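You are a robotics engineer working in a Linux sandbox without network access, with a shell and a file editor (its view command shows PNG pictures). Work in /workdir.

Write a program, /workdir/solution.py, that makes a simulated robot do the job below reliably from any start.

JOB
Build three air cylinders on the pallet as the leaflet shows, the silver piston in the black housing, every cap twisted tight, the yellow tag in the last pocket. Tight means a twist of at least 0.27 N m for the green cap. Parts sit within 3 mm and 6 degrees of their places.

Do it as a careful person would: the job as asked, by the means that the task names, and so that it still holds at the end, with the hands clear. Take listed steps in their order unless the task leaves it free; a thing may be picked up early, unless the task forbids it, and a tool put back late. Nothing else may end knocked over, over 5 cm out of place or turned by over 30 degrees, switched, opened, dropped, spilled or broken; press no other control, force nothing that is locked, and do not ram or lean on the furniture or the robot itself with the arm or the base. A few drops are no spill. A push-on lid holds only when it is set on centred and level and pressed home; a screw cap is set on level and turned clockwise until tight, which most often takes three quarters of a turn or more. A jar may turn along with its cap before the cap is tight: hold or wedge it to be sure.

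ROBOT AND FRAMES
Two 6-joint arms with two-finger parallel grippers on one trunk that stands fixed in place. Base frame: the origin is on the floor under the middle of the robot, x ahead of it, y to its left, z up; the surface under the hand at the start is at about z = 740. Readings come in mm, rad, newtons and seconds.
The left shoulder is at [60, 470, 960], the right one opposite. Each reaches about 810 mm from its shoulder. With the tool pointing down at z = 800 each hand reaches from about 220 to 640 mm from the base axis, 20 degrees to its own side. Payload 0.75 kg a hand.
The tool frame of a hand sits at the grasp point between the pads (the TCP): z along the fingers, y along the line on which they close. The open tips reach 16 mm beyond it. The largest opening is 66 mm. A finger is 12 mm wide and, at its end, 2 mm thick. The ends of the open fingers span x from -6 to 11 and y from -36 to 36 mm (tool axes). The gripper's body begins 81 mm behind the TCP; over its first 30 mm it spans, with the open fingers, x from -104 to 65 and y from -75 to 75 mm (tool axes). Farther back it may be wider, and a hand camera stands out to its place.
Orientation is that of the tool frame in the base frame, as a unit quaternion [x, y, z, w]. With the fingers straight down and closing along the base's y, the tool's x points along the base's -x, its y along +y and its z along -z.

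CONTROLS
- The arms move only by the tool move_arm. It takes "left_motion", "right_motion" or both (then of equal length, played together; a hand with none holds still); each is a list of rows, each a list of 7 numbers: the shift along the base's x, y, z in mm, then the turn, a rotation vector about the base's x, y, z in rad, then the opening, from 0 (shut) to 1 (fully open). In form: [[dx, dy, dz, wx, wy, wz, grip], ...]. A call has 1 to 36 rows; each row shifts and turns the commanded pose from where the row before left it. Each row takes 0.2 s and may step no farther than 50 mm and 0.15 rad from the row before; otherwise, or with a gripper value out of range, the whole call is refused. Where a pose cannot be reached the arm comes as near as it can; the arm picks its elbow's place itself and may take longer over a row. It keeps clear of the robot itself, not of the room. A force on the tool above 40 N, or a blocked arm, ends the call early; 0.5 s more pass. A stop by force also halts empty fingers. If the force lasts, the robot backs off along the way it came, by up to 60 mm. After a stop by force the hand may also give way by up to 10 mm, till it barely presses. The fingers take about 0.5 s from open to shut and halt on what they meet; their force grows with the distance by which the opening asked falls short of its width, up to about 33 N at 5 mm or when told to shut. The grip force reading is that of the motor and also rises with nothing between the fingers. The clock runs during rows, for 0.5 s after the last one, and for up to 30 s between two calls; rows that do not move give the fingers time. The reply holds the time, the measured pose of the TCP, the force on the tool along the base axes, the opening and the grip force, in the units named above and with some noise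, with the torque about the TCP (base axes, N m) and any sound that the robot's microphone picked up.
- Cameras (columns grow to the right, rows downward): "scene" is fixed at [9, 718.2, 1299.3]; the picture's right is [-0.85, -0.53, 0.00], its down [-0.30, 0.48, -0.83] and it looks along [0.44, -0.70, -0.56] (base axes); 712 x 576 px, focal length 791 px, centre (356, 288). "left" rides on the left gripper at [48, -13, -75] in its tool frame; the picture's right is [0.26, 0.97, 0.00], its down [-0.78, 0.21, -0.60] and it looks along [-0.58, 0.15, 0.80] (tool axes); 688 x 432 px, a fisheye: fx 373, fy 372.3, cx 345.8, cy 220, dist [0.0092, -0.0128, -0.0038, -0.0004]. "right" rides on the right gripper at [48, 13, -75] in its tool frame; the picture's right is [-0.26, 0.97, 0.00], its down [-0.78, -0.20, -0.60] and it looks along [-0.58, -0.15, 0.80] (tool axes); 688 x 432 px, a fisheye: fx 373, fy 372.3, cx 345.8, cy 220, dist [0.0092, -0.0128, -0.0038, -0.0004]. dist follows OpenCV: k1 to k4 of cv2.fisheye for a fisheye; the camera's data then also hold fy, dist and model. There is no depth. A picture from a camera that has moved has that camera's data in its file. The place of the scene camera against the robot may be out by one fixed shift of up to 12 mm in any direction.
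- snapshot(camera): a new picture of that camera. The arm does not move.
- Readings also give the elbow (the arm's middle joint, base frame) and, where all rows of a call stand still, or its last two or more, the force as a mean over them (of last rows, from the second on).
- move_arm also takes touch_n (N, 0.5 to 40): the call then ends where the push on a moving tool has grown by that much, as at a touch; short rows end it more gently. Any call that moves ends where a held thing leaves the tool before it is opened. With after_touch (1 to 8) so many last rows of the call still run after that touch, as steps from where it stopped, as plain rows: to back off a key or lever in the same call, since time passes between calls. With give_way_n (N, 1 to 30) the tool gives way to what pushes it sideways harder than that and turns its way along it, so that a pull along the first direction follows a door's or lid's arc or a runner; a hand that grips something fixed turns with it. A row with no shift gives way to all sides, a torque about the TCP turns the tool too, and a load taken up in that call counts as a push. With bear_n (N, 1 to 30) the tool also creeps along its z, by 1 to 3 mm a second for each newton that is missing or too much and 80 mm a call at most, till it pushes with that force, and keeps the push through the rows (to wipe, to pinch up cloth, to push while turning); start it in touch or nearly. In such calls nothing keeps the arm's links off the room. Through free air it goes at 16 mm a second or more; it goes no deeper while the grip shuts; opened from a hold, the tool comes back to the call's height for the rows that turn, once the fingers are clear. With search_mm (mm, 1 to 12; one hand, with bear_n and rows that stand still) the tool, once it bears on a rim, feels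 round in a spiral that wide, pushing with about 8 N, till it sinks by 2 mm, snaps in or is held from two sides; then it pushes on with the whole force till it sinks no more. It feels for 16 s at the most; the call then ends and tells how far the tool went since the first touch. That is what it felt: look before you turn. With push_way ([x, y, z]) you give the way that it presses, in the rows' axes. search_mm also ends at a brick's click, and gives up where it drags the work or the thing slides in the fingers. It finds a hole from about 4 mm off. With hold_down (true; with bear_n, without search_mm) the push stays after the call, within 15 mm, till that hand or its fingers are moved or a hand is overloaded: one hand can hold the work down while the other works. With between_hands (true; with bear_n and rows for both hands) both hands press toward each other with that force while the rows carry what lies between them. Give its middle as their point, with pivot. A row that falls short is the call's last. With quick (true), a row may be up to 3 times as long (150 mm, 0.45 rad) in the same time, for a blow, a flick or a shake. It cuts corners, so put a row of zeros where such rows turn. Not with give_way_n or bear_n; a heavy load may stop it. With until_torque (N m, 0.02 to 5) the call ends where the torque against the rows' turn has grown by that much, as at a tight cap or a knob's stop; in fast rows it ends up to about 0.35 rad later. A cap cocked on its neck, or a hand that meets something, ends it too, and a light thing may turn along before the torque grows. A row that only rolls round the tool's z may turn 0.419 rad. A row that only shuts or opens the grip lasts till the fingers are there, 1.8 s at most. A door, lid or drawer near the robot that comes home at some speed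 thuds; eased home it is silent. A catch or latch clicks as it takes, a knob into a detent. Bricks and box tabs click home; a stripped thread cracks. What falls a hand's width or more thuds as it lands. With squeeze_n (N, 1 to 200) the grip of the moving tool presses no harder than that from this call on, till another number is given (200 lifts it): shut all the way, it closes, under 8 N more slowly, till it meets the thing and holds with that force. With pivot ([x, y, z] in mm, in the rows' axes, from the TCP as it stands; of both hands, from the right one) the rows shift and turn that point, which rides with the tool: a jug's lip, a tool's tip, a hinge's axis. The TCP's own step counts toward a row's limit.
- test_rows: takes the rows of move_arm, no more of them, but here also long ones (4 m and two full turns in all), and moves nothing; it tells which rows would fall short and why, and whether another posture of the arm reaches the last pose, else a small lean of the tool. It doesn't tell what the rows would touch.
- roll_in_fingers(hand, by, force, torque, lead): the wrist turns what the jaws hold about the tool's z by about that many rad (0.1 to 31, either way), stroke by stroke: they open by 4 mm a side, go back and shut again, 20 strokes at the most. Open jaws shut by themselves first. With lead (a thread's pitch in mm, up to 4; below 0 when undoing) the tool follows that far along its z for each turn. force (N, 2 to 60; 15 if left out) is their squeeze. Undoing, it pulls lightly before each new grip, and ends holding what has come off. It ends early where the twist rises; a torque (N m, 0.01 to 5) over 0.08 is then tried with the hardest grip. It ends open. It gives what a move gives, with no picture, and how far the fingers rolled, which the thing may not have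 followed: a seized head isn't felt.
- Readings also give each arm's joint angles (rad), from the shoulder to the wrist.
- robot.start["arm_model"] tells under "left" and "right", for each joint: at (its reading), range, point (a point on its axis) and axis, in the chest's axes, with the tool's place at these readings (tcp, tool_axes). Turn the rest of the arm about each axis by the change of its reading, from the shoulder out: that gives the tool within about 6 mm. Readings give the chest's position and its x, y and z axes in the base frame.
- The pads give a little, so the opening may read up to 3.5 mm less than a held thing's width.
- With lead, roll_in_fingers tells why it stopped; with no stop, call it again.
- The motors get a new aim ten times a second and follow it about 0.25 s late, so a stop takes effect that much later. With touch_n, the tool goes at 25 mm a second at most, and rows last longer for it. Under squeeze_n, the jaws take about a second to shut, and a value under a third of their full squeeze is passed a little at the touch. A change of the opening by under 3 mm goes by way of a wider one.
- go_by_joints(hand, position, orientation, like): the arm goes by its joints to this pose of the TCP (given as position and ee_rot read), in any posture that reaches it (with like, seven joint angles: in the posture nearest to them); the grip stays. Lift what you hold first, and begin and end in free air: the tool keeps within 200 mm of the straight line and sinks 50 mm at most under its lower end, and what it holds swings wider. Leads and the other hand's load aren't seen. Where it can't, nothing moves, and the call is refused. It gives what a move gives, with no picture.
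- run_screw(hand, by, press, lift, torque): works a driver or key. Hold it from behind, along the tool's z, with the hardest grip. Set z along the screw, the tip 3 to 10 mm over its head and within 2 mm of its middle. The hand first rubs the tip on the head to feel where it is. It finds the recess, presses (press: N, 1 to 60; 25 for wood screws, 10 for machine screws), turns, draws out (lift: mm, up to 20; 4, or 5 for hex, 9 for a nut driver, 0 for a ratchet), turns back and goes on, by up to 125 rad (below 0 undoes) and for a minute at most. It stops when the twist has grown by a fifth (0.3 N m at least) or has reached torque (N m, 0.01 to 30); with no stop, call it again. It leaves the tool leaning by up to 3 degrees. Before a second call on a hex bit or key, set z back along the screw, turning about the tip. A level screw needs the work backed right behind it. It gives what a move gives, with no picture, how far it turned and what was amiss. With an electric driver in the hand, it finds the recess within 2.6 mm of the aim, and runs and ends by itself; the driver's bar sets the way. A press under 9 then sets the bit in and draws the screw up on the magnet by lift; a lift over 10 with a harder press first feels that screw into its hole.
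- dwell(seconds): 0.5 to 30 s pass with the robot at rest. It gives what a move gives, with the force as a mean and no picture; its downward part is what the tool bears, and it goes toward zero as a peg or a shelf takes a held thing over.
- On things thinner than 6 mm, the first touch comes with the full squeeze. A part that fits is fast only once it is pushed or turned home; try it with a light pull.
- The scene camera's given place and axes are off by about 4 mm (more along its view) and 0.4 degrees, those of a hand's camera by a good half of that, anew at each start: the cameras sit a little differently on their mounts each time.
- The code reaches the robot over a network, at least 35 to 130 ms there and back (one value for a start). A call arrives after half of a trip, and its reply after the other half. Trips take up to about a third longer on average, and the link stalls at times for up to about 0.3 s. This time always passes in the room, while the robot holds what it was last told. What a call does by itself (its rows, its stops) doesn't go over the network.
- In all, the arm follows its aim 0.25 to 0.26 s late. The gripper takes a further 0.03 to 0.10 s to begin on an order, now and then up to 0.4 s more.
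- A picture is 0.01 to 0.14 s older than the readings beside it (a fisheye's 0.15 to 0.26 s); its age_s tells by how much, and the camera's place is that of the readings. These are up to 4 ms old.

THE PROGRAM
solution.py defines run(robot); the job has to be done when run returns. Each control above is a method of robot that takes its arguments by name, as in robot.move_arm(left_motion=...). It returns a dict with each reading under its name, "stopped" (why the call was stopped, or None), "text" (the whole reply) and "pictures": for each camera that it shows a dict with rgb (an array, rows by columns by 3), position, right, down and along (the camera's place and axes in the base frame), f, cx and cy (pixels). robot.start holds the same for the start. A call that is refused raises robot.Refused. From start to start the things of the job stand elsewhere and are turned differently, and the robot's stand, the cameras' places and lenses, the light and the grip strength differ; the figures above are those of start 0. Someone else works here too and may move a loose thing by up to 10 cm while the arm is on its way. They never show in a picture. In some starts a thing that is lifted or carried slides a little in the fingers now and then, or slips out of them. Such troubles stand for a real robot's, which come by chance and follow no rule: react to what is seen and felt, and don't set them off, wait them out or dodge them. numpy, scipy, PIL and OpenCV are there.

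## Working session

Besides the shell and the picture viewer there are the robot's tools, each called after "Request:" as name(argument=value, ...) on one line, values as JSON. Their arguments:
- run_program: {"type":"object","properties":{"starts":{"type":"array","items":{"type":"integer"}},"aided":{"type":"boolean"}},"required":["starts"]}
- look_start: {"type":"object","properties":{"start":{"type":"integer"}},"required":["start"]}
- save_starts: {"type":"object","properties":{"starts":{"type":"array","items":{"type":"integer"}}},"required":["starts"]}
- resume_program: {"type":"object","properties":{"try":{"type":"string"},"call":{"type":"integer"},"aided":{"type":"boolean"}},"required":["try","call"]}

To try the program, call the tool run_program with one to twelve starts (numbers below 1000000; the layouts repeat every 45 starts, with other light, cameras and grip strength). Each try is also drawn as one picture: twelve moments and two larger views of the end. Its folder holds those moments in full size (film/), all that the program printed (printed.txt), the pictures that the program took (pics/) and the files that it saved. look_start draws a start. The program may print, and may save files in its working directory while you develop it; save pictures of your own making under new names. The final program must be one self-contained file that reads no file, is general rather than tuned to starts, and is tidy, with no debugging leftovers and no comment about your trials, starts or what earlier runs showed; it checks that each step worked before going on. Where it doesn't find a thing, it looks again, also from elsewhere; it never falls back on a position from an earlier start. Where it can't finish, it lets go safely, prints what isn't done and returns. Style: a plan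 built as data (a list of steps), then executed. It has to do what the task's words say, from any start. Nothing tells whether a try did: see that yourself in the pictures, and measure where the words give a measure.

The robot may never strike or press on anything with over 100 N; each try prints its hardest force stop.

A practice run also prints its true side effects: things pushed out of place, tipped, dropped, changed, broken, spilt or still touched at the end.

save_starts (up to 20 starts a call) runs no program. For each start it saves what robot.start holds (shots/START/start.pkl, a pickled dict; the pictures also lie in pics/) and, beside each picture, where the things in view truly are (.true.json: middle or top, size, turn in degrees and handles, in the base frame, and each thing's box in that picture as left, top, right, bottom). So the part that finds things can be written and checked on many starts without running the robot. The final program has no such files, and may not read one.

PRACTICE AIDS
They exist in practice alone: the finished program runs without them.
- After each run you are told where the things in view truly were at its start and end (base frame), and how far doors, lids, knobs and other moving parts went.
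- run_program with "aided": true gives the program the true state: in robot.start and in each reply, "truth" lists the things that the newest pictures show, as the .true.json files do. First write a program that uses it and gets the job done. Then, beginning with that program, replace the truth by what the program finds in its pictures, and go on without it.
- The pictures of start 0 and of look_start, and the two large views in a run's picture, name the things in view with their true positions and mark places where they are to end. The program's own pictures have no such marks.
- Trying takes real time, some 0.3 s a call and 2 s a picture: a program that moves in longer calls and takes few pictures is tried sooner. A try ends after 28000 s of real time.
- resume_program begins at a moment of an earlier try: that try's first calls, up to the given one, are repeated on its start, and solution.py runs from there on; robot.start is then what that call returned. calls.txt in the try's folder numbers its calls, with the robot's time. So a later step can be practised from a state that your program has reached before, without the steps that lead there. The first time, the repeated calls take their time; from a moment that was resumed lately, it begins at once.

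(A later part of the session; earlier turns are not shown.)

```bash
cd /workdir; cat src/c_arm.py; cat dev.py | head -150
```

```text
# ---------------------------------------------------------------------------- the arms

UPPER_ARM, FOREARM, HAND, ELBOW_OFFSET = 305.85, 300.0, 199.8, 0.196
JOINT_LOW = np.array([-3.0, -1.75, 0.42, -2.9, 0.2, -2.95])
JOINT_HIGH = np.array([3.0, 1.21, 3.0, 2.9, 2.15, 2.95])
EASY_LOW, EASY_HIGH = np.array([-2.0, -1.2, 1.0, -2.0, 0.7, -2.2]), np.array([2.0, 1.0, 2.8, 2.0, 1.9, 2.2])
EASY_SCALE = np.array([0.4, 0.2, 0.15, 0.4, 0.15, 0.4])
SHOULDER, ELBOW, WRIST = 1, 2, [3, 4]
# How far each joint trails its command and sags under it, in all postures and for each mm of reach.
PLAY, PLAY_PER_MM = np.array([1.0, 1.7, 6.3, 3.7, 4.5, 2.0]) / 1000, np.array([0, 2.5e-5, 0, 0, 0, 0])
SAG, SAG_PER_MM = np.array([0, 0, 0.010, 0, 0, 0]), np.array([0, 4e-5, 0, 0, 0, 0])
# A dying shake that frees the elbow's and the wrist's joints and leaves them near their command.
SHAKE = np.outer([-30, 20, -14, 9, -5, 0], [0, 0, -0.75, 0.65, 1, 0]) / 1000
MAX_OPENING = 66.0
TIP = np.array([3.6, 0.0, 16.5])

# One finger, from its pad outward: the corners of its body and the lines of its silhouette.
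FINGER_BODY = np.array([[8.6, 0, 16.6], [8.6, 2.3, 16.6], [-1.4, -0.3, 16.6], [-1.4, 2.3, 16.6],
                        [17, 0, -25], [16, 18, -20], [-16, 0, -25], [-16, 18, -20]])
FINGER_ROOT = np.array([[15, 0, -24], [16, 18, -22], [-16, 0, -22], [-16, 18, -22], [22, 3, -38], [23, 30, -36],
                        [-24, 0, -58], [-24, 30, -58], [25, 0, -58], [25, 30, -58]])
FINGER_LINES = [([5.22, -0.24, 16.55], [-1.18, -0.26, 16.55], [0, -1, 1], LIGHT, 8),
                ([-1.18, -0.26, 16.55], [-15.9, 3.78, -24.45], [-0.3, -1, 0], LIGHT, 20),
                ([8.44, 2.22, 16.55], [15.83, 17.14, -19.45], [1, 0.5, 1], LIGHT, 20)]


def on_both_fingers(points, opening):
    return [(np.asarray(points) + [0, opening / 2, 0]) * [1, side, 1] for side in (1, -1)]


def finger_outline(opening):
    outline = np.concatenate([line(*edge) for edge in FINGER_LINES])
    outline[:, 0, 1] += opening / 2
    mirrored = outline.copy()
    mirrored[:, :3, 1] *= -1
    return np.concatenate([outline, mirrored])


class Arm:
    """One arm: its kinematics, its readings and moves that allow for the friction in its joints."""

    def __init__(self, robot, name):
        self.robot, self.name = robot, name
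        self.side = 1 if name == "left" else -1
        self.shoulder = np.add(robot.start["chest position"], robot.start["arm_model"][name]["point"][1])
        self.errors = np.zeros(12)
        self.take_reading(robot.start)
        self.mount = inverse(self.read) @ View(robot.start["pictures"][name]).camera
        self.command = self.aim(self.backward(self.read))
        self.grip = min(1.0, self.opening / MAX_OPENING)

    def take_reading(self, reply):
        self.read = pose(reply[self.name + "_position"], Rotation.from_quat(reply[self.name + "_ee_rot"]).as_matrix())
        self.joints = np.delete(reply[self.name + "_joint angles"], 2)
        self.opening = reply[self.name + "_grip_width"]
        self.force = np.array(reply[self.name + "_force"])
        self.moment = np.array(reply[self.name + "_moment"])

    def forward(self, joints):
        base = rot_z(-self.side * joints[0])
        forearm = base @ rot_y(joints[1] + joints[2])
        wrist = self.shoulder + UPPER_ARM * base @ rot_y(joints[1] + ELBOW_OFFSET)[:, 2] + FOREARM * forearm[:, 2]
        axes = forearm @ rot_z(-self.side * joints[3]) @ rot_y(joints[4]) @ rot_z(-self.side * joints[5])
        return pose(wrist + HAND * axes[:, 2], axes)

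    def backward(self, tool):
        """The joints, elbow up, that bring the tool nearest to this pose."""
        wrist = tool[:3, 3] - HAND * tool[:3, 2] - self.shoulder
        bend = np.arccos(np.clip((wrist @ wrist - UPPER_ARM ** 2 - FOREARM ** 2) / (2 * UPPER_ARM * FOREARM), -1, 1))
        swing = np.arctan2(wrist[1], wrist[0])
        raised = np.arctan2(norm(wrist[:2]), wrist[2]) - np.arctan2(FOREARM * np.sin(bend),
                                                                    UPPER_ARM + FOREARM * np.cos(bend))
        rest = (rot_z(swing) @ rot_y(raised + bend)).T @ tool[:3, :3]
        return np.array([-self.side * swing, raised - ELBOW_OFFSET, bend + ELBOW_OFFSET,
                         -self.side * np.arctan2(rest[1, 2], rest[0, 2]), np.arccos(np.clip(rest[2, 2], -1, 1)),
                         -self.side * np.arctan2(rest[2, 1], -rest[2, 0])])

    def correction(self, joints, errors=None):
        """What turns a read pose into the true one, given the errors of the joints and of the shoulder's seat."""
        errors = self.errors if errors is None else errors
        seat = nudged(pose(self.shoulder), errors[6:]) @ pose(-self.shoulder)
        return seat @ self.forward(joints + errors[:6]) @ inverse(self.forward(joints))

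    @property
    def tool(self):
        return self.correction(self.joints) @ self.read

    def as_read(self, tool):
        read = tool
        for _ in range(3):
            read = inverse(self.correction(self.backward(read))) @ tool
        return read

    def strain(self, tool):
        """A cost that grows as the pose stretches the arm out or brings its joints near their ends."""
        joints = self.backward(tool) - self.errors[:6]
        if np.any(joints < JOINT_LOW) or np.any(joints > JOINT_HIGH):
            return np.inf
        return np.sum((np.maximum(np.maximum(EASY_LOW - joints, joints - EASY_HIGH), 0) / EASY_SCALE) ** 2)

    def bearing(self, point):
        return np.arctan2(point[1] - self.shoulder[1], point[0] - self.shoulder[0])

    def aim(self, joints, way=0.0):
        """The command that brings the arm to these joints, each coming this way (-1 to 1)."""
        reach = norm((self.forward(joints)[:3, 3] - self.shoulder)[:2])
        return self.forward(joints + (PLAY + PLAY_PER_MM * reach) * way - SAG - SAG_PER_MM * reach)

    def send(self, commands, rest=0):
        """Moves the commanded pose through these poses. Returns why it stopped, if it did."""
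        rows = []
        for command in commands:
            for passed in stretch(self.command, command, 48.0):
                rows.append([*map(float, twist_between(self.command, passed)), self.grip])
                self.command = passed
        rows += [[0.0] * 6 + [self.grip]] * rest
        for first in range(0, len(rows), 36):
            reply = self.robot.move_arm(**{self.name + "_motion": rows[first:first + 36]})
            for arm in (self, self.other):
                arm.take_reading(reply)
                if reply["stopped"]:
                    arm.command = arm.aim(arm.backward(arm.read))
            if reply["stopped"]:
                return reply["stopped"]
        return None

    def course(self, path):
        """Commands that lead the joints along the path, first taking up their play wherever they turn round."""
        commands, joints, way = [], self.backward(self.read), None
        for wanted in path:
            before, way = way, np.clip((wanted - joints) / (0.004 if way is None else 0.002), -1, 1)
            if before is None or abs(way - before)[SHOULDER] > 1:
                commands.append(self.aim(joints, way))
            commands.append(self.aim(wanted, way))
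            joints = wanted
        return commands

    def drive(self, commands, joints, rest=0, trust=0.6):
        """Sends commands that should end at these joints, and learns from where they really end."""
        stopped = self.send(commands, rest)
        if stopped:
            raise Setback(f"the {self.name} arm was stopped: {stopped}")
        self.command = nudged(self.command, trust * twist_between(self.forward(joints), self.read))

    def joints_along(self, tools, step):
        corners = [self.read] + [self.as_read(tool) for tool in tools]
        return [self.backward(passed) for start, end in zip(corners, corners[1:])
                for passed in stretch(start, end, step)]

    def move(self, *tools, step=40.0, rest=0, trust=0.6):
        """Goes along straight lines by these true poses, and eases into the last."""
        path = self.joints_along(tools, step)
        before = path[-2] if len(path) > 1 else self.backward(self.read)
        if abs(path[-1] - before).max() > 0.03:
            path.insert(-1, 0.3 * before + 0.7 * path[-1])
        self.drive(self.course(path), path[-1], rest, trust)

    def swing(self, start, end):
        """Joints along the way on which all of them turn evenly, a row apart."""
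        frames = [self.forward(joints) for joints in np.linspace(start, end, 9)]
        steps = np.array([twist_between(*pair) for pair in zip(frames, frames[1:])])
        count = 8 * max(norm(steps[:, :3]).max() / 44, norm(steps[:, 3:]).max() / 0.135)
        return list(np.linspace(start, end, int(count) + 2)[1:])

    def follow(self, path, rest=0):
        """Goes along these joints, and eases into the last."""
        before = path[-2] if len(path) > 1 else self.backward(self.read)
        if abs(path[-1] - before).max() > 0.03:
            path = path[:-1] + [0.3 * before + 0.7 * path[-1], path[-1]]
        self.drive(self.course(path), path[-1], rest)

    def place_of(self, joints, point):
        return carry(self.correction(joints) @ self.forward(joints), point)

    def solve(self, point, target, free):
        """The joints that bring this point of the tool to the target when only the free ones move."""
        joints = self.backward(self.read)
        for _ in range(3):
            place = self.place_of(joints, point)
            slopes = np.stack([self.place_of(joints + 1e-4 * axis, point) - place for axis in np.eye(6)[free]], 1)
            joints[free] += 1e-4 * np.linalg.lstsq(slopes, target - place, rcond=None)[0]
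        return joints

    def hover(self, tool, height):
        """The pose from which the shoulder alone brings the tool down by about this height."""
        joints = self.backward(tool)
        joints[SHOULDER] -= height / norm((tool[:3, 3] - self.shoulder)[:2])
        return self.forward(joints)

    def line_up(self, point, target, tolerance, by=SHOULDER, tries=7):
        """Sets the wrist so that the shoulder alone will bring this point of the tool down on the target.

        By the elbow, the point is brought right to the target.
        """
        for _ in range(tries):
            joints = self.backward(self.read)
            change = (self.solve(point, target, [by, *WRIST]) - joints) * (SHAKE[0] != 0)
            astray = abs(change) * [0, 0, 2 * HAND, HAND, HAND, 0] > tolerance
            if not astray.any() or (by == ELBOW and norm(self.place_of(joints, point) - target) < tolerance):
                return True
            joints += change * astray
            self.drive([self.aim(joints + shake * astray) for shake in SHAKE], joints, trust=0.5)
        return False

    def sink(self, point, height, step=4.0):
        """The joints along which the shoulder alone brings this point of the tool to that height."""
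        start, end = self.backward(self.read), self.backward(self.read)
        place = self.place_of(start, point)
        for _ in range(3):
            end[SHOULDER] += (self.place_of(end, point)[2] - height) / norm((place - self.shoulder)[:2])
        return list(np.linspace(start, end, int(np.ceil(abs(place[2] - height) / step)) + 1)[1:])

    def relax(self):
        """Takes the push off the joints, so that none creeps on later."""
        self.send([self.aim(self.backward(self.read))])

    def want_opening(self, opening):
        self.grip = float(np.clip(opening / MAX_OPENING, 0, 1))

    def set_opening(self, opening):
        self.want_opening(opening)
        self.send([], rest=1)

    def raised(self, tool, height):
        """The pose lifted till the whole hand is above this height, and drawn in if the arm is too short for that."""
        tool = shifted(tool, UP * max(0, height - carry(tool, hand_points(self.side, 66))[:, 2].min()))
        for _ in range(30):
            if self.backward(tool)[ELBOW] > 0.6:
                break
            tool = shifted(tool, -5 * rot_z(self.bearing(tool[:3, 3] - HAND * tool[:3, 2]))[:, 0])
        return tool

    def route(self, goal, height, bow):
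        """Joints on the way up to the height, across in a bow toward the robot, and down to the goal."""
        goal = self.as_read(goal)
        start, end = self.raised(self.read, height), self.raised(goal, height)
        swing = self.swing(self.backward(start), self.backward(end))
        bows = bow * np.sin(np.linspace(0, np.pi, len(swing) + 1)[1:])
        legs = (stretch(self.read, start, 35),
                [self.raised(shifted(self.forward(joints), [-back, 0, 0]), height) for joints, back in zip(swing, bows)],
                stretch(end, goal, 35))
        return [[self.backward(passed) for passed in leg] for leg in legs]

    def look(self):
        """A picture by the hand's camera, with the readings that place it."""
        view = View(self.robot.snapshot(camera=self.name)["pictures"][self.name])
        view.arm, view.joints, view.read, view.opening = self, self.joints, self.read, self.opening
        self.place(view)
        self.hide_fingers(view)
        return view

    def place(self, view):
        view.camera = self.correction(view.joints) @ view.read @ self.mount

    def hide_fingers(self, view):
        view.free = np.ones_like(view.free)
        for body in on_both_fingers(FINGER_BODY, view.opening) + on_both_fingers(FINGER_ROOT, view.opening):
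            view.hide(carry(view.camera @ inverse(self.mount), body), margin=4)

    def find_fingers(self, views):
        """Works out how the camera truly sits on the hand from the open fingers in its pictures."""
        view = copy.copy(views[0])
        view.camera, view.free = self.mount, np.ones_like(view.free)
        view.colour = np.max([other.colour for other in views], axis=0)
        fit = fit_outline([view], lambda eye: finger_outline(view.opening), np.eye(4),
                          spread(3, 3, 3, 0.003, 0.003, 0.003), (30, 20, 12, 7, 4, 3), faint=0.12)
        if fit.share < 0.6:
            raise Setback(f"the {self.name} fingers do not show clearly")
        self.mount = inverse(fit.frame) @ self.mount
        for view in views:
            self.place(view)
            self.hide_fingers(view)
"""development harness: records calls, can fast-forward through a recorded try"""
import pickle, glob, os, sys, time, numpy as np, cv2
np.set_printoptions(precision=2,suppress=True,linewidth=200)
_log=None
def log(*a):
    global _log
    if _log is None: _log=open('log.txt','w')
    print(*a,file=_log,flush=True)
def pack(r):
    r=dict(r); r.pop('text',None) if not r.get('stopped') else None
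    if r.get('pictures'): r['pictures']={k:{**p,'rgb':cv2.imencode('.png',np.asarray(p['rgb']))[1]} for k,p in r['pictures'].items()}
    return r
def unpack(r):
    r=dict(r); r.setdefault('text','')
    if r.get('pictures'): r['pictures']={k:{**p,'rgb':cv2.imdecode(p['rgb'],1)} for k,p in r['pictures'].items()}
    return r
def records(run):
    out=[]; f=open(f'/workdir/runs/{run}/rec.pkl','rb')
    while True:
        try: out.append(pickle.load(f))
        except Exception: return out
class End(BaseException): pass
class Rec:
    class Refused(Exception): pass
    def __init__(s,robot,replay=None,save=True):
        s.spent={}; s.robot=robot; s.n=0; s.f=open('rec.pkl','wb') if save else None; s.old=[]
        if robot is not None: s.Refused=robot.Refused
        if replay: s.old=records(replay[0])[:replay[1]+1]; s.start=unpack(s.old[0][2])
        else: s.start=robot.start
        s.last=s.start; s.truth=s.start.get('truth'); s.put('start',{},s.start)
    def put(s,n,k,r):
        if s.f: pickle.dump((n,k,pack(r)),s.f); s.f.flush()
    def __getattr__(s,name):
        def call(**k):
            s.n+=1
            if s.n<len(s.old):
                if s.old[s.n][0]!=name: log('REPLAY MISMATCH',s.n,name,s.old[s.n][0]); raise End()
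                r=unpack(s.old[s.n][2]); k=s.old[s.n][1]
            elif s.robot is None: raise End()
            else:
                t0=time.time(); r=getattr(s.robot,name)(**k); s.spent[name]=s.spent.get(name,0)+time.time()-t0
            s.put(name,k,r); s.truth=r.get('truth',s.truth)
            if 'time' in r: s.last=r
            return r
        return call
def ticket(tag):
    """a different small number for each try that runs with this tag"""
    os.makedirs('/workdir/tickets',exist_ok=True)
    for i in range(1000):
        try: os.close(os.open(f'/workdir/tickets/{tag}_{i}',os.O_CREAT|os.O_EXCL)); return i
        except FileExistsError: pass
STEPS,LAG=24,0.075
R=None; T0=time.time()
def start(robot):
    global R,T0
    T0=time.time(); rp=None
    if os.path.exists('/workdir/replay.txt'): a=open('/workdir/replay.txt').read().split(); rp=(a[0],int(a[1]))
    R=Rec(robot,rp); return R
def n(): return R.n
def clock(): return 'call %d sim %.0f real %.0f'%(R.n,R.last['time'],time.time()-T0)
def sound():
    t=R.last.get('text',''); return [l for l in t.split('\n') if 'sound' in l.lower() or 'heard' in l.lower()] or ''
def near(p,r=25):
    return ' | '.join('%s %s y%s t%s'%(t['name'],[int(x) for x in t['centre']],t.get('yaw'),t.get('tilt')) for t in (R.truth or []) if np.linalg.norm(np.subtract(t['centre'],p))<r and 'holder' not in t['name'])
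PEEK=True
def peek(arm):
    if PEEK: R.snapshot(camera=arm.name)
def keep(tag,view,**k):
    """saves a view with its context for offline work"""
    import copy
    v=copy.copy(view); d={a:getattr(v,a) for a in('camera','focal','centre','dist')}; d['rgb']=cv2.imencode('.png',v.rgb)[1]; d['free']=np.packbits(v.free)
    d['tool']=v.camera@np.linalg.inv(v.arm.mount); d['arm']=v.arm.name
    with open('kept.pkl','ab') as f: pickle.dump((tag,R.n,d,k,R.truth),f)

VAR=None
def variant(name):
    global VAR
    if VAR is None:
        import json; tag,table=json.load(open('/workdir/variants.json')); VAR=table[ticket(tag)%len(table)]; log('VARIANT',VAR)
    return VAR.get(name,0)
def theta(p):
    T=[t for t in (R.truth or []) if np.linalg.norm(np.subtract(t['centre'],p))<45]; h=[t for t in T if 'housing' in t['name']]; c=[t for t in T if 'green' in t['name']]
    if not(h and c): return 'unseen'
    h,c=h[0],c[0]; return 'THETA %.0f dz %.0f tilt %s %s housing yaw %s'%((h['yaw']+60-c['yaw']+30)%120-30,c['centre'][2]-h['centre'][2],h['tilt'],c['tilt'],h['yaw'])
DONE=set(); RNG=np.random.default_rng()
def offset(kind,pocket):
    """a deliberate error at the first try of each piston and spring"""
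    if not(kind.drop and variant('offset')) or (kind.name,pocket) in DONE: return 0
    DONE.add((kind.name,pocket)); size=RNG.choice(variant('offset')); a=RNG.uniform(0,2*np.pi); log('OFFSET',kind.name,pocket,size,'%.0f'%np.degrees(a))
    return size*np.array([np.cos(a),np.sin(a),0])
def prepare(builder): pass
```

```bash
cd /workdir; for r in runs/043_* runs/041_* runs/040_*; do echo "## $r"; grep -A3 "TWIST" $r/log.txt | grep -E "TWIST|SETBACK" | grep -v "does not take" | cut -c1-210 | awk '{ if ($2=="TWIST") {m=0; for(i=3;i<=NF;i++){ if ($i+0>m && $i ~ /^[0-9]+$/) m=$i+0}; if (m>17) print} else print }'; done | sed 's/free /f/' | head -150
```

```text
## runs/043_start15
344  TWIST 1 5 1 6 8 6 6 8 11 11 17 22 22 30 28 49 f0.05 
444  TWIST 2 5 4 6 8 1 7 3 8 16 20 22 22 33 27 47 f0.05 
545  TWIST 5 7 6 5 5 6 7 5 10 11 16 23 20 28 29 49 f0.06 
## runs/043_start16
381  TWIST 6 4 0 2 6 1 5 6 7 6 0 4 4 1 1 3 6 5 9 6 7 9 5 6 11 15 20 27 25 31 31 46 f0.03 
668  TWIST 8 6 8 7 7 8 7 7 11 4 8 9 12 17 23 26 32 29 30 48 f0.04 
827  TWIST 5 5 6 3 6 9 5 3 7 14 21 23 20 33 28 32 44 47 41 34 f0.05 
## runs/043_start18
370  TWIST 6 1 3 2 6 4 5 6 13 16 17 20 25 26 25 29 38 51 f0.04 
486  TWIST 15 18 9 9 8 7 8 13 11 13 17 20 27 29 26 31 34 49 46 34 30 28 40 47 46 f0.09 
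740  TWIST 5 5 7 9 9 4 3 6 7 10 20 22 23 29 29 30 21 26 27 34 41 25 29 13 22 16 30 f0.05 
## runs/043_start2
378  TWIST 4 7 5 7 2 10 9 4 7 14 18 22 26 31 32 44 35 45 58 f0.06 
484  TWIST 8 8 6 5 1 4 6 10 7 14 23 24 27 29 31 40 45 60 f0.05 
697  TWIST 2 4 -3 4 -1 4 4 5 11 12 15 17 28 31 29 54 f0.03 
## runs/043_start25
441  TWIST 1 3 2 3 4 3 8 3 8 12 15 20 20 24 28 48 f0.03 
596  TWIST 7 0 5 3 4 3 0 3 10 12 18 21 21 29 30 50 f0.03 
713  TWIST 6 7 3 4 2 8 5 8 8 15 18 21 25 29 29 43 36 31 55 f0.05 
## runs/043_start26
357  TWIST 1 1 0 6 8 9 9 6 7 8 5 6 14 15 19 25 28 38 31 49 f0.04 
462  TWIST 5 4 3 2 2 0 1 5 5 12 14 17 26 32 27 36 48 f0.03 
584  TWIST 2 1 1 5 5 3 4 4 4 13 14 24 25 32 29 56 f0.02 
## runs/043_start27
338  TWIST 5 3 2 3 4 -0 5 7 5 9 20 20 24 30 24 30 30 53 f0.03 
460  TWIST -1 -0 -1 1 3 2 5 5 0 7 5 6 4 5 8 8 14 19 20 27 30 27 60 f0.00 
583  TWIST 4 1 2 -1 -1 0 0 4 -1 -1 1 2 6 1 -0 3 5 2 4 2 2 3 3 6 4 8 9 7 10 5 8 17 18 19 23 27 27 27 25 45 f0.00 
## runs/043_start29
389  TWIST 4 6 2 4 4 -0 -0 4 2 5 6 11 9 13 7 12 10 12 9 14 20 23 21 28 33 34 53 f0.04 
495  TWIST 3 7 5 3 2 6 7 2 10 13 14 18 22 28 29 34 47 f0.04 
654  TWIST 7 0 5 2 2 5 6 8 9 13 19 20 24 32 25 55 f0.04 
## runs/043_start33
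317  TWIST 5 3 4 6 7 6 5 8 10 15 20 25 25 32 28 43 60 f0.05 
429  TWIST 4 6 3 3 5 3 9 11 13 18 21 36 21 43 37 62 f0.03 
528  TWIST 1 7 0 1 5 3 6 4 13 16 21 21 33 33 30 53 f0.02 
## runs/043_start34
373  TWIST 2 1 -2 3 -1 -0 0 2 4 4 0 0 2 1 7 8 15 16 12 13 13 12 10 19 24 26 27 29 30 30 30 f0.01 
390  TWIST 44 35 27 29 40 50 f0.04 
495  TWIST 6 8 8 10 7 9 9 9 10 16 24 32 30 31 36 38 35 32 23 33 f0.08 
542  TWIST 27 22 40 49 47 35 32 34 38 13 18 -6 -2 2 1 -1 -0 1 -2 3 1 3 -0 1 2 4 3 -4 -1 2 6 2 1 0 f0.11 
## runs/043_start42
341  TWIST 1 6 1 6 4 2 7 2 9 10 17 17 21 28 31 49 f0.03 
451  TWIST 8 3 3 5 9 6 9 6 7 16 18 19 29 29 34 51 f0.05 
601  TWIST 3 0 5 6 9 3 4 2 5 12 17 20 19 27 26 44 49 f0.04 
## runs/043_start43
391  TWIST 6 4 5 3 4 4 6 7 9 11 21 21 25 34 33 56 f0.04 
501  TWIST 8 9 9 11 13 11 15 16 16 16 24 29 25 33 32 30 53 f0.10 
616  TWIST 4 4 3 3 5 5 7 6 9 9 16 17 25 28 31 47 f0.04 
## runs/041_start12
## runs/041_start2
## runs/041_start33
## runs/041_start7
## runs/040_start31
350  TWIST 4 8 5 6 5 4 8 5 10 14 16 22 24 23 29 54 ramp 5 
468  TWIST no stop 5 -3 5 0 5 4 1 1 1 6 4 1 0 2 2 -1 2 5 4 10 4 5 -3 4 6 4 9 8 6 8 5 8 11 18
498  TWIST 19 24 24 23 35 43 63 ramp 2 
513  TWIST 51 70 ramp 3 
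677  TWIST 6 -2 8 2 10 6 5 7 14 15 16 22 27 30 33 35 44 55 ramp 7 
## runs/040_start32
326  TWIST 3 1 10 4 2 9 6 7 7 13 16 18 23 28 28 54 ramp 6 
431  TWIST 4 3 4 5 7 3 3 3 5 11 14 23 21 27 28 32 45 68 ramp 6 
619  TWIST 9 7 14 16 22 25 28 30 34 47 53 61 ramp 4 
## runs/040_start33
341  TWIST 2 7 4 -1 3 7 2 7 8 19 24 20 27 30 26 45 59 ramp 6 
450  TWIST 7 7 4 2 1 1 -0 1 -3 1 40 73 ramp 1 
478  TWIST 3 4 9 0 0 -4 3 1 10 9 14 24 27 31 28 60 ramp 6 
## runs/040_start34
420  TWIST 21 20 30 29 35 30 55 51 55 45 35 25 ramp 6 
526  TWIST 5 6 1 6 5 5 6 8 11 13 16 21 23 27 32 45 42 39 27 29 40 ramp 7 
700  TWIST no stop 6 5 7 6 6 5 8 7 10 14 21 22 26 25 22 31 30 33 42 34 29 24 33 31 12 18 -1 -3 14 -3 3 3 -1 2
773  TWIST no stop 34 45 46 46 39 28 22 36 50 42 33 31 24 42 54 48 21 32 39 10 11 20 -11 -6 14 -4 -4 4 7 -3 3 0 0 4
846  TWIST no stop -0 25 30 41 34 28 27 21 33 45 37 26 26 28 37 44 29 7 13 12 5 -7 -3 1 2 1 0 1 -1 6 2 0 0 4
## runs/040_start35
397  TWIST 3 3 5 6 6 3 5 7 7 12 15 19 22 25 27 46 56 ramp 5 
502  TWIST 3 4 7 5 10 7 8 7 8 15 17 24 27 31 30 64 ramp 5 
606  TWIST 7 6 2 6 5 6 6 5 12 11 12 23 23 27 29 33 43 61 ramp 5 
## runs/040_start36
337  TWIST 1 4 5 7 11 10 12 10 15 9 11 13 13 19 19 28 31 33 29 47 64 ramp 6 
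443  TWIST 6 6 6 5 2 1 4 7 7 12 17 20 23 26 26 54 ramp 5 
568  TWIST 5 8 4 3 8 2 5 7 7 20 20 25 29 32 29 57 ramp 6 
## runs/040_start37
334  TWIST 5 5 2 6 5 3 5 4 13 15 17 22 28 34 33 57 ramp 6 
503  TWIST 5 3 6 3 2 5 3 5 15 14 20 23 28 31 31 59 ramp 7 
612  TWIST 5 7 5 3 2 5 6 4 9 15 20 20 25 32 27 45 63 ramp 6 
## runs/040_start38
410  TWIST 3 5 5 3 1 5 1 4 10 13 14 21 24 25 24 33 60 ramp 6 
568  TWIST 5 -0 -3 3 2 3 3 2 1 2 2 10 7 9 13 12 10 4 8 13 19 23 27 34 35 35 59 ramp 6 
668  TWIST 6 7 6 5 8 8 7 7 11 17 22 27 26 35 38 49 ramp 5 
## runs/040_start39
357  TWIST 7 3 5 5 7 5 4 6 11 15 22 22 30 31 32 29 41 52 ramp 7 
522  TWIST 9 8 7 3 1 4 8 8 9 13 15 21 23 27 32 45 54 ramp 4 
751  TWIST 2 8 4 5 2 5 6 0 10 15 13 26 25 29 29 52 ramp 5 
## runs/040_start40
331  TWIST 1 2 5 3 -2 4 3 8 5 9 10 7 4 7 6 14 18 20 19 20 27 31 31 39 58 ramp 8 
446  TWIST 6 6 5 6 6 7 5 5 5 13 13 21 18 25 25 30 30 43 57 ramp 6 
556  TWIST 7 3 5 5 7 6 3 3 7 12 20 19 21 26 29 31 38 48 ramp 6 
## runs/040_start41
369  TWIST 12 15 22 27 32 29 65 ramp 3 
468  TWIST 5 10 7 5 5 6 5 4 7 13 16 23 24 30 28 40 35 53 ramp 6 
590  TWIST 10 3 9 6 2 3 11 3 8 14 17 19 23 27 28 40 26 38 58 ramp 7 
## runs/040_start42
```

```bash
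cd /workdir; for r in 043_start34 043_start18 040_start34; do echo "## $r"; grep -E "TWIST|THETA|side error|regrip error|shut|SETBACK|RETRY" runs/$r/log.txt | awk '/side error/{p=1} p' | cut -c1-170 | grep -B4 -A3 TWIST | grep -v "^--" | tail -52; done
```

```text
## 043_start34
  capped 0.71 73 76 [-0.62 -0.39  2.71 -2.45  4.23 -0.  ] THETA 1 dz 16 tilt 1 4 housing yaw -100.0
338  regrip error [-0.1  -0.11 -0.27]
339  shut 39.0
  peek THETA 0 dz 13 tilt 1 1 housing yaw -100.0
373  TWIST 2 1 -2 3 -1 -0 0 2 4 4 0 0 2 1 7 8 15 16 12 13 13 12 10 19 24 26 27 29 30 30 30 free 0.01 
373 RETRY the fingers slip on the cap before it is tight
  capped 0.74 75 76 [ 0.4  -0.04  0.36 -1.6   0.99  0.  ] THETA -3 dz 13 tilt 0 0 housing yaw -101.0
  capped 0.73 74 76 [ 0.32  0.11  0.34 -1.97  0.66 -0.  ] THETA -3 dz 12 tilt 0 0 housing yaw -101.0
382  regrip error [-0.04 -0.41 -0.37]
383  shut 38.6
390  TWIST 44 35 27 29 40 50 free 0.04 
  capped 0.73 75 76 [-0.03  0.08  0.41 -1.72  0.84 -0.  ] THETA -3 dz 13 tilt 1 1 housing yaw -102.0
  capped 0.65 64 69 [ 0.76  0.78 -0.17 -1.18  0.32 -0.  ] THETA -3 dz 12 tilt 1 1 housing yaw -102.0
401  regrip error [-0.13 -1.52 -0.33]
  capped 0.70 73 76 [-1.05 -0.57  1.28 -4.36 -2.3   0.  ] THETA 0 dz 15 tilt 1 5 housing yaw 97.0
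471  regrip error [-1.05  0.05 -0.42]
472  shut 38.7
  peek THETA 1 dz 13 tilt 1 1 housing yaw 97.0
495  TWIST 6 8 8 10 7 9 9 9 10 16 24 32 30 31 36 38 35 32 23 33 free 0.08 
495 RETRY the fingers slip on the cap before it is tight
  capped 0.73 76 76 [-1.43 -0.15 -1.45 -1.25 -1.06  0.  ] THETA 59 dz 13 tilt 1 1 housing yaw 96.0
  capped 0.71 76 76 [-1.13  0.11 -1.56 -0.66 -0.68  0.  ] THETA 59 dz 12 tilt 1 1 housing yaw 96.0
506  regrip error [-0.42 -0.52 -0.13]
507  shut 38.5
542  TWIST 27 22 40 49 47 35 32 34 38 13 18 -6 -2 2 1 -1 -0 1 -2 3 1 3 -0 1 2 4 3 -4 -1 2 6 2 1 0 free 0.11 
542 RETRY the cap turns but does not take
  capped 0.11 68 72 [-3.08 -8.93 -3.02 10.22 -0.25 -0.02] THETA 60 dz 11 tilt 27 27 housing yaw 92.0
  capped 0.26 26 76 [-2.42 -8.58 -2.35  6.39 -0.76 -0.  ] THETA 60 dz 11 tilt 27 27 housing yaw 92.0
## 043_start18
  capped 0.72 70 76 [-2.72  0.56  0.35 -0.66  1.01 -0.  ] THETA -3 dz 13 tilt 0 0 housing yaw 61.0
348  regrip error [0.35 0.64 0.11]
349  shut 38.8
  peek THETA -3 dz 13 tilt 0 0 housing yaw 61.0
370  TWIST 6 1 3 2 6 4 5 6 13 16 17 20 25 26 25 29 38 51 free 0.04 
  capped 0.73 72 76 [-2.22  0.04  0.53  1.16  1.29  0.  ] THETA 57 dz 13 tilt 0 0 housing yaw 61.0
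  capped 0.68 59 68 [-2.51 -0.72  0.12  0.06  1.22 -0.  ] THETA 57 dz 13 tilt 0 0 housing yaw 61.0
378  regrip error [ 0.6   0.04 -0.36]
  capped 0.55 71 76 [ 0.44 -0.02 -4.45  0.19 -0.47  0.  ] THETA 0 dz 13 tilt 2 2 housing yaw -117.0
457  regrip error [-0.46 -0.23 -0.51]
458  shut 38.9
  peek THETA 0 dz 13 tilt 2 2 housing yaw -117.0
486  TWIST 15 18 9 9 8 7 8 13 11 13 17 20 27 29 26 31 34 49 46 34 30 28 40 47 46 free 0.09 
  capped 0.60 70 76 [ 0.02 -0.16 -3.99  3.6   0.92  0.  ] THETA 60 dz 13 tilt 2 2 housing yaw -118.0
  capped 0.41 62 70 [ 0.2  -0.09 -4.6   2.55 -0.32 -0.  ] THETA 60 dz 12 tilt 2 2 housing yaw -118.0
495  regrip error [0.13 0.92 0.13]
  capped 0.68 56 76 [-1.22 -0.09  2.1  -3.72  3.73 -0.  ] THETA -7 dz 16 tilt 0 6 housing yaw -143.0
577  regrip error [-0.39 -0.64 -0.39]
578  shut 38.9
  peek THETA -7 dz 15 tilt 0 7 housing yaw -143.0
615  TWIST -1 6 3 6 2 1 3 3 2 1 1 5 7 3 1 3 0 4 3 0 4 6 6 1 2 1 -2 1 4 3 2 5 9 -3 free 0.02 
615 RETRY the cap turns but does not take
  capped 0.73 73 76 [-0.02  3.67  3.19  3.79 -0.28  0.  ] THETA 9 dz 16 tilt 0 6 housing yaw -143.0
  capped 0.73 69 76 [-0.49  3.65  3.29  3.77 -0.37 -0.  ] THETA 8 dz 16 tilt 0 6 housing yaw -143.0
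  capped 0.72 69 76 [0.02 3.51 3.72 4.06 0.27 0.  ] THETA 8 dz 16 tilt 0 6 housing yaw -143.0
634  regrip error [-0.16  0.76 -0.11]
635  shut 39.0
  peek THETA 8 dz 16 tilt 0 8 housing yaw -143.0
672  TWIST 4 6 4 7 0 6 4 2 5 5 2 2 8 7 4 2 5 5 3 3 6 4 0 -1 5 -0 0 5 2 3 0 2 1 -1 free 0.05 
672 RETRY the cap turns but does not take
  capped 0.71 73 76 [-0.54  0.3  -0.11  2.    0.72  0.  ] THETA 24 dz 13 tilt 1 1 housing yaw -143.0
  capped 0.71 72 76 [-0.24 -0.02 -0.28  1.36  0.3  -0.  ] THETA 24 dz 13 tilt 1 1 housing yaw -143.0
  capped 0.71 67 76 [-0.54  0.22 -0.67 -0.57 -0.66 -0.  ] THETA 24 dz 13 tilt 0 0 housing yaw -143.0
709  regrip error [ 0.84 -0.46  0.62]
710  shut 38.9
  peek THETA 24 dz 13 tilt 0 0 housing yaw -143.0
740  TWIST 5 5 7 9 9 4 3 6 7 10 20 22 23 29 29 30 21 26 27 34 41 25 29 13 22 16 30 free 0.05 
740 RETRY the fingers slip on the cap before it is tight
742 RETRY the left hand does not hold the cylinder
744 RETRY the left hand does not hold the cylinder
## 040_start34
  peek THETA -1 dz 14 tilt 1 4 housing yaw 128.0
380  TWIST no stop 5 6 0 2 1 4 1 3 3 4 4 -1 6 -2 -4 4 1 2 1 3 -1 5 5 2 8 8 7 7 9 8 9 9 11 14
380 RETRY the cap turns but does not take
  capped 0.74 74 76 [-0.33 -0.09 -0.39 -1.31  1.1  -0.  ] THETA 14 dz 13 tilt 1 1 housing yaw 128.0
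  capped 0.73 73 76 [-0.15 -0.17 -0.66 -0.59  0.19  0.  ] THETA 14 dz 12 tilt 1 1 housing yaw 128.0
  capped 0.74 75 76 [-0.35 -0.01 -0.54 -1.04  0.77 -0.  ] THETA 14 dz 12 tilt 1 1 housing yaw 128.0
404  regrip error [ 0.26  0.13 -0.54]
405  shut 38.6
  peek THETA 14 dz 13 tilt 1 1 housing yaw 128.0
420  TWIST 21 20 30 29 35 30 55 51 55 45 35 25 ramp 6 
  capped 0.73 75 76 [-0.48  1.4  -0.91 -1.68  1.15 -0.  ] THETA 35 dz 13 tilt 1 1 housing yaw 120.0
  capped 0.69 67 73 [-0.17  1.41 -0.9  -0.76  0.47 -0.  ] THETA 35 dz 13 tilt 1 1 housing yaw 120.0
429  regrip error [-1.32  0.14 -0.16]
  capped 0.73 76 76 [ 1.35 -0.15  0.42  0.05 -0.05 -0.  ] THETA -1 dz 12 tilt 1 1 housing yaw 84.0
501  regrip error [ 0.36 -0.24  0.45]
502  shut 38.7
  peek THETA -1 dz 13 tilt 1 1 housing yaw 84.0
526  TWIST 5 6 1 6 5 5 6 8 11 13 16 21 23 27 32 45 42 39 27 29 40 ramp 7 
  capped 0.74 73 76 [ 1.17 -0.29  0.66  0.33  0.01 -0.  ] THETA 59 dz 12 tilt 0 0 housing yaw 84.0
  capped 0.65 66 69 [ 1.31 -0.31  0.21  0.22 -0.25 -0.  ] THETA 59 dz 13 tilt 0 0 housing yaw 84.0
537  regrip error [-1.49  0.04 -0.74]
  capped 0.71 74 76 [ 0.32  0.74  3.91  2.84  2.61 -0.  ] THETA 1 dz 16 tilt 0 4 housing yaw 152.0
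615  regrip error [ 0.7   0.62 -0.63]
616  shut 38.7
  peek THETA 2 dz 16 tilt 0 5 housing yaw 152.0
653  TWIST no stop 8 5 5 1 2 6 -1 2 6 4 2 3 4 4 -1 2 1 3 -2 3 1 7 6 9 7 4 7 5 2 9 0 1 -1 2
653 RETRY the cap turns but does not take
  capped 0.74 72 76 [ 0.77 -0.41  0.92 -0.38 -1.01  0.  ] THETA 17 dz 13 tilt 1 1 housing yaw 152.0
  capped 0.72 72 76 [ 0.72 -0.22  0.72  0.42 -0.56  0.  ] THETA 17 dz 13 tilt 1 1 housing yaw 152.0
662  regrip error [-0.44 -0.25 -0.38]
663  shut 39.1
  peek THETA 17 dz 13 tilt 2 2 housing yaw 152.0
700  TWIST no stop 6 5 7 6 6 5 8 7 10 14 21 22 26 25 22 31 30 33 42 34 29 24 33 31 12 18 -1 -3 14 -3 3 3 -1 2
700 RETRY the cap turns but does not take
  capped 0.74 74 76 [ 0.55 -0.28  0.77  0.76  0.09  0.  ] THETA 76 dz 12 tilt 1 1 housing yaw 150.0
  capped 0.73 75 76 [ 0.77  0.03  0.12  0.48 -0.23  0.  ] THETA 76 dz 12 tilt 1 1 housing yaw 150.0
  capped 0.72 74 76 [ 0.89 -0.    0.5  -0.5  -0.65  0.  ] THETA 76 dz 13 tilt 1 1 housing yaw 150.0
735  regrip error [-0.27 -0.41 -0.04]
736  shut 38.4
  peek THETA 75 dz 13 tilt 2 2 housing yaw 150.0
773  TWIST no stop 34 45 46 46 39 28 22 36 50 42 33 31 24 42 54 48 21 32 39 10 11 20 -11 -6 14 -4 -4 4 7 -3 3 0 0 4
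773 RETRY the cap turns but does not take
  capped 0.63 74 76 [ 0.55 -0.61  0.2   8.36 -1.32  0.  ] THETA 77 dz 13 tilt 8 8 housing yaw 145.0
  capped 0.50 72 76 [ 0.37 -0.47  0.24  8.44 -1.3  -0.  ] THETA 77 dz 12 tilt 8 8 housing yaw 145.0
  capped 0.70 76 76 [ 0.87 -0.74  0.71  5.74 -1.77 -0.  ] THETA 77 dz 13 tilt 8 8 housing yaw 145.0
808  regrip error [-0.4  -0.06  0.08]
809  shut 39.1
  peek THETA 77 dz 12 tilt 8 8 housing yaw 145.0
846  TWIST no stop -0 25 30 41 34 28 27 21 33 45 37 26 26 28 37 44 29 7 13 12 5 -7 -3 1 2 1 0 1 -1 6 2 0 0 4
846 RETRY the cap turns but does not take
  capped 0.12 5 73 [-3.88 -7.19  0.25 -0.04  0.95  0.  ] THETA 87 dz 8 tilt 46 46 housing yaw 150.0
851 RETRY the cap is not to be seen
```

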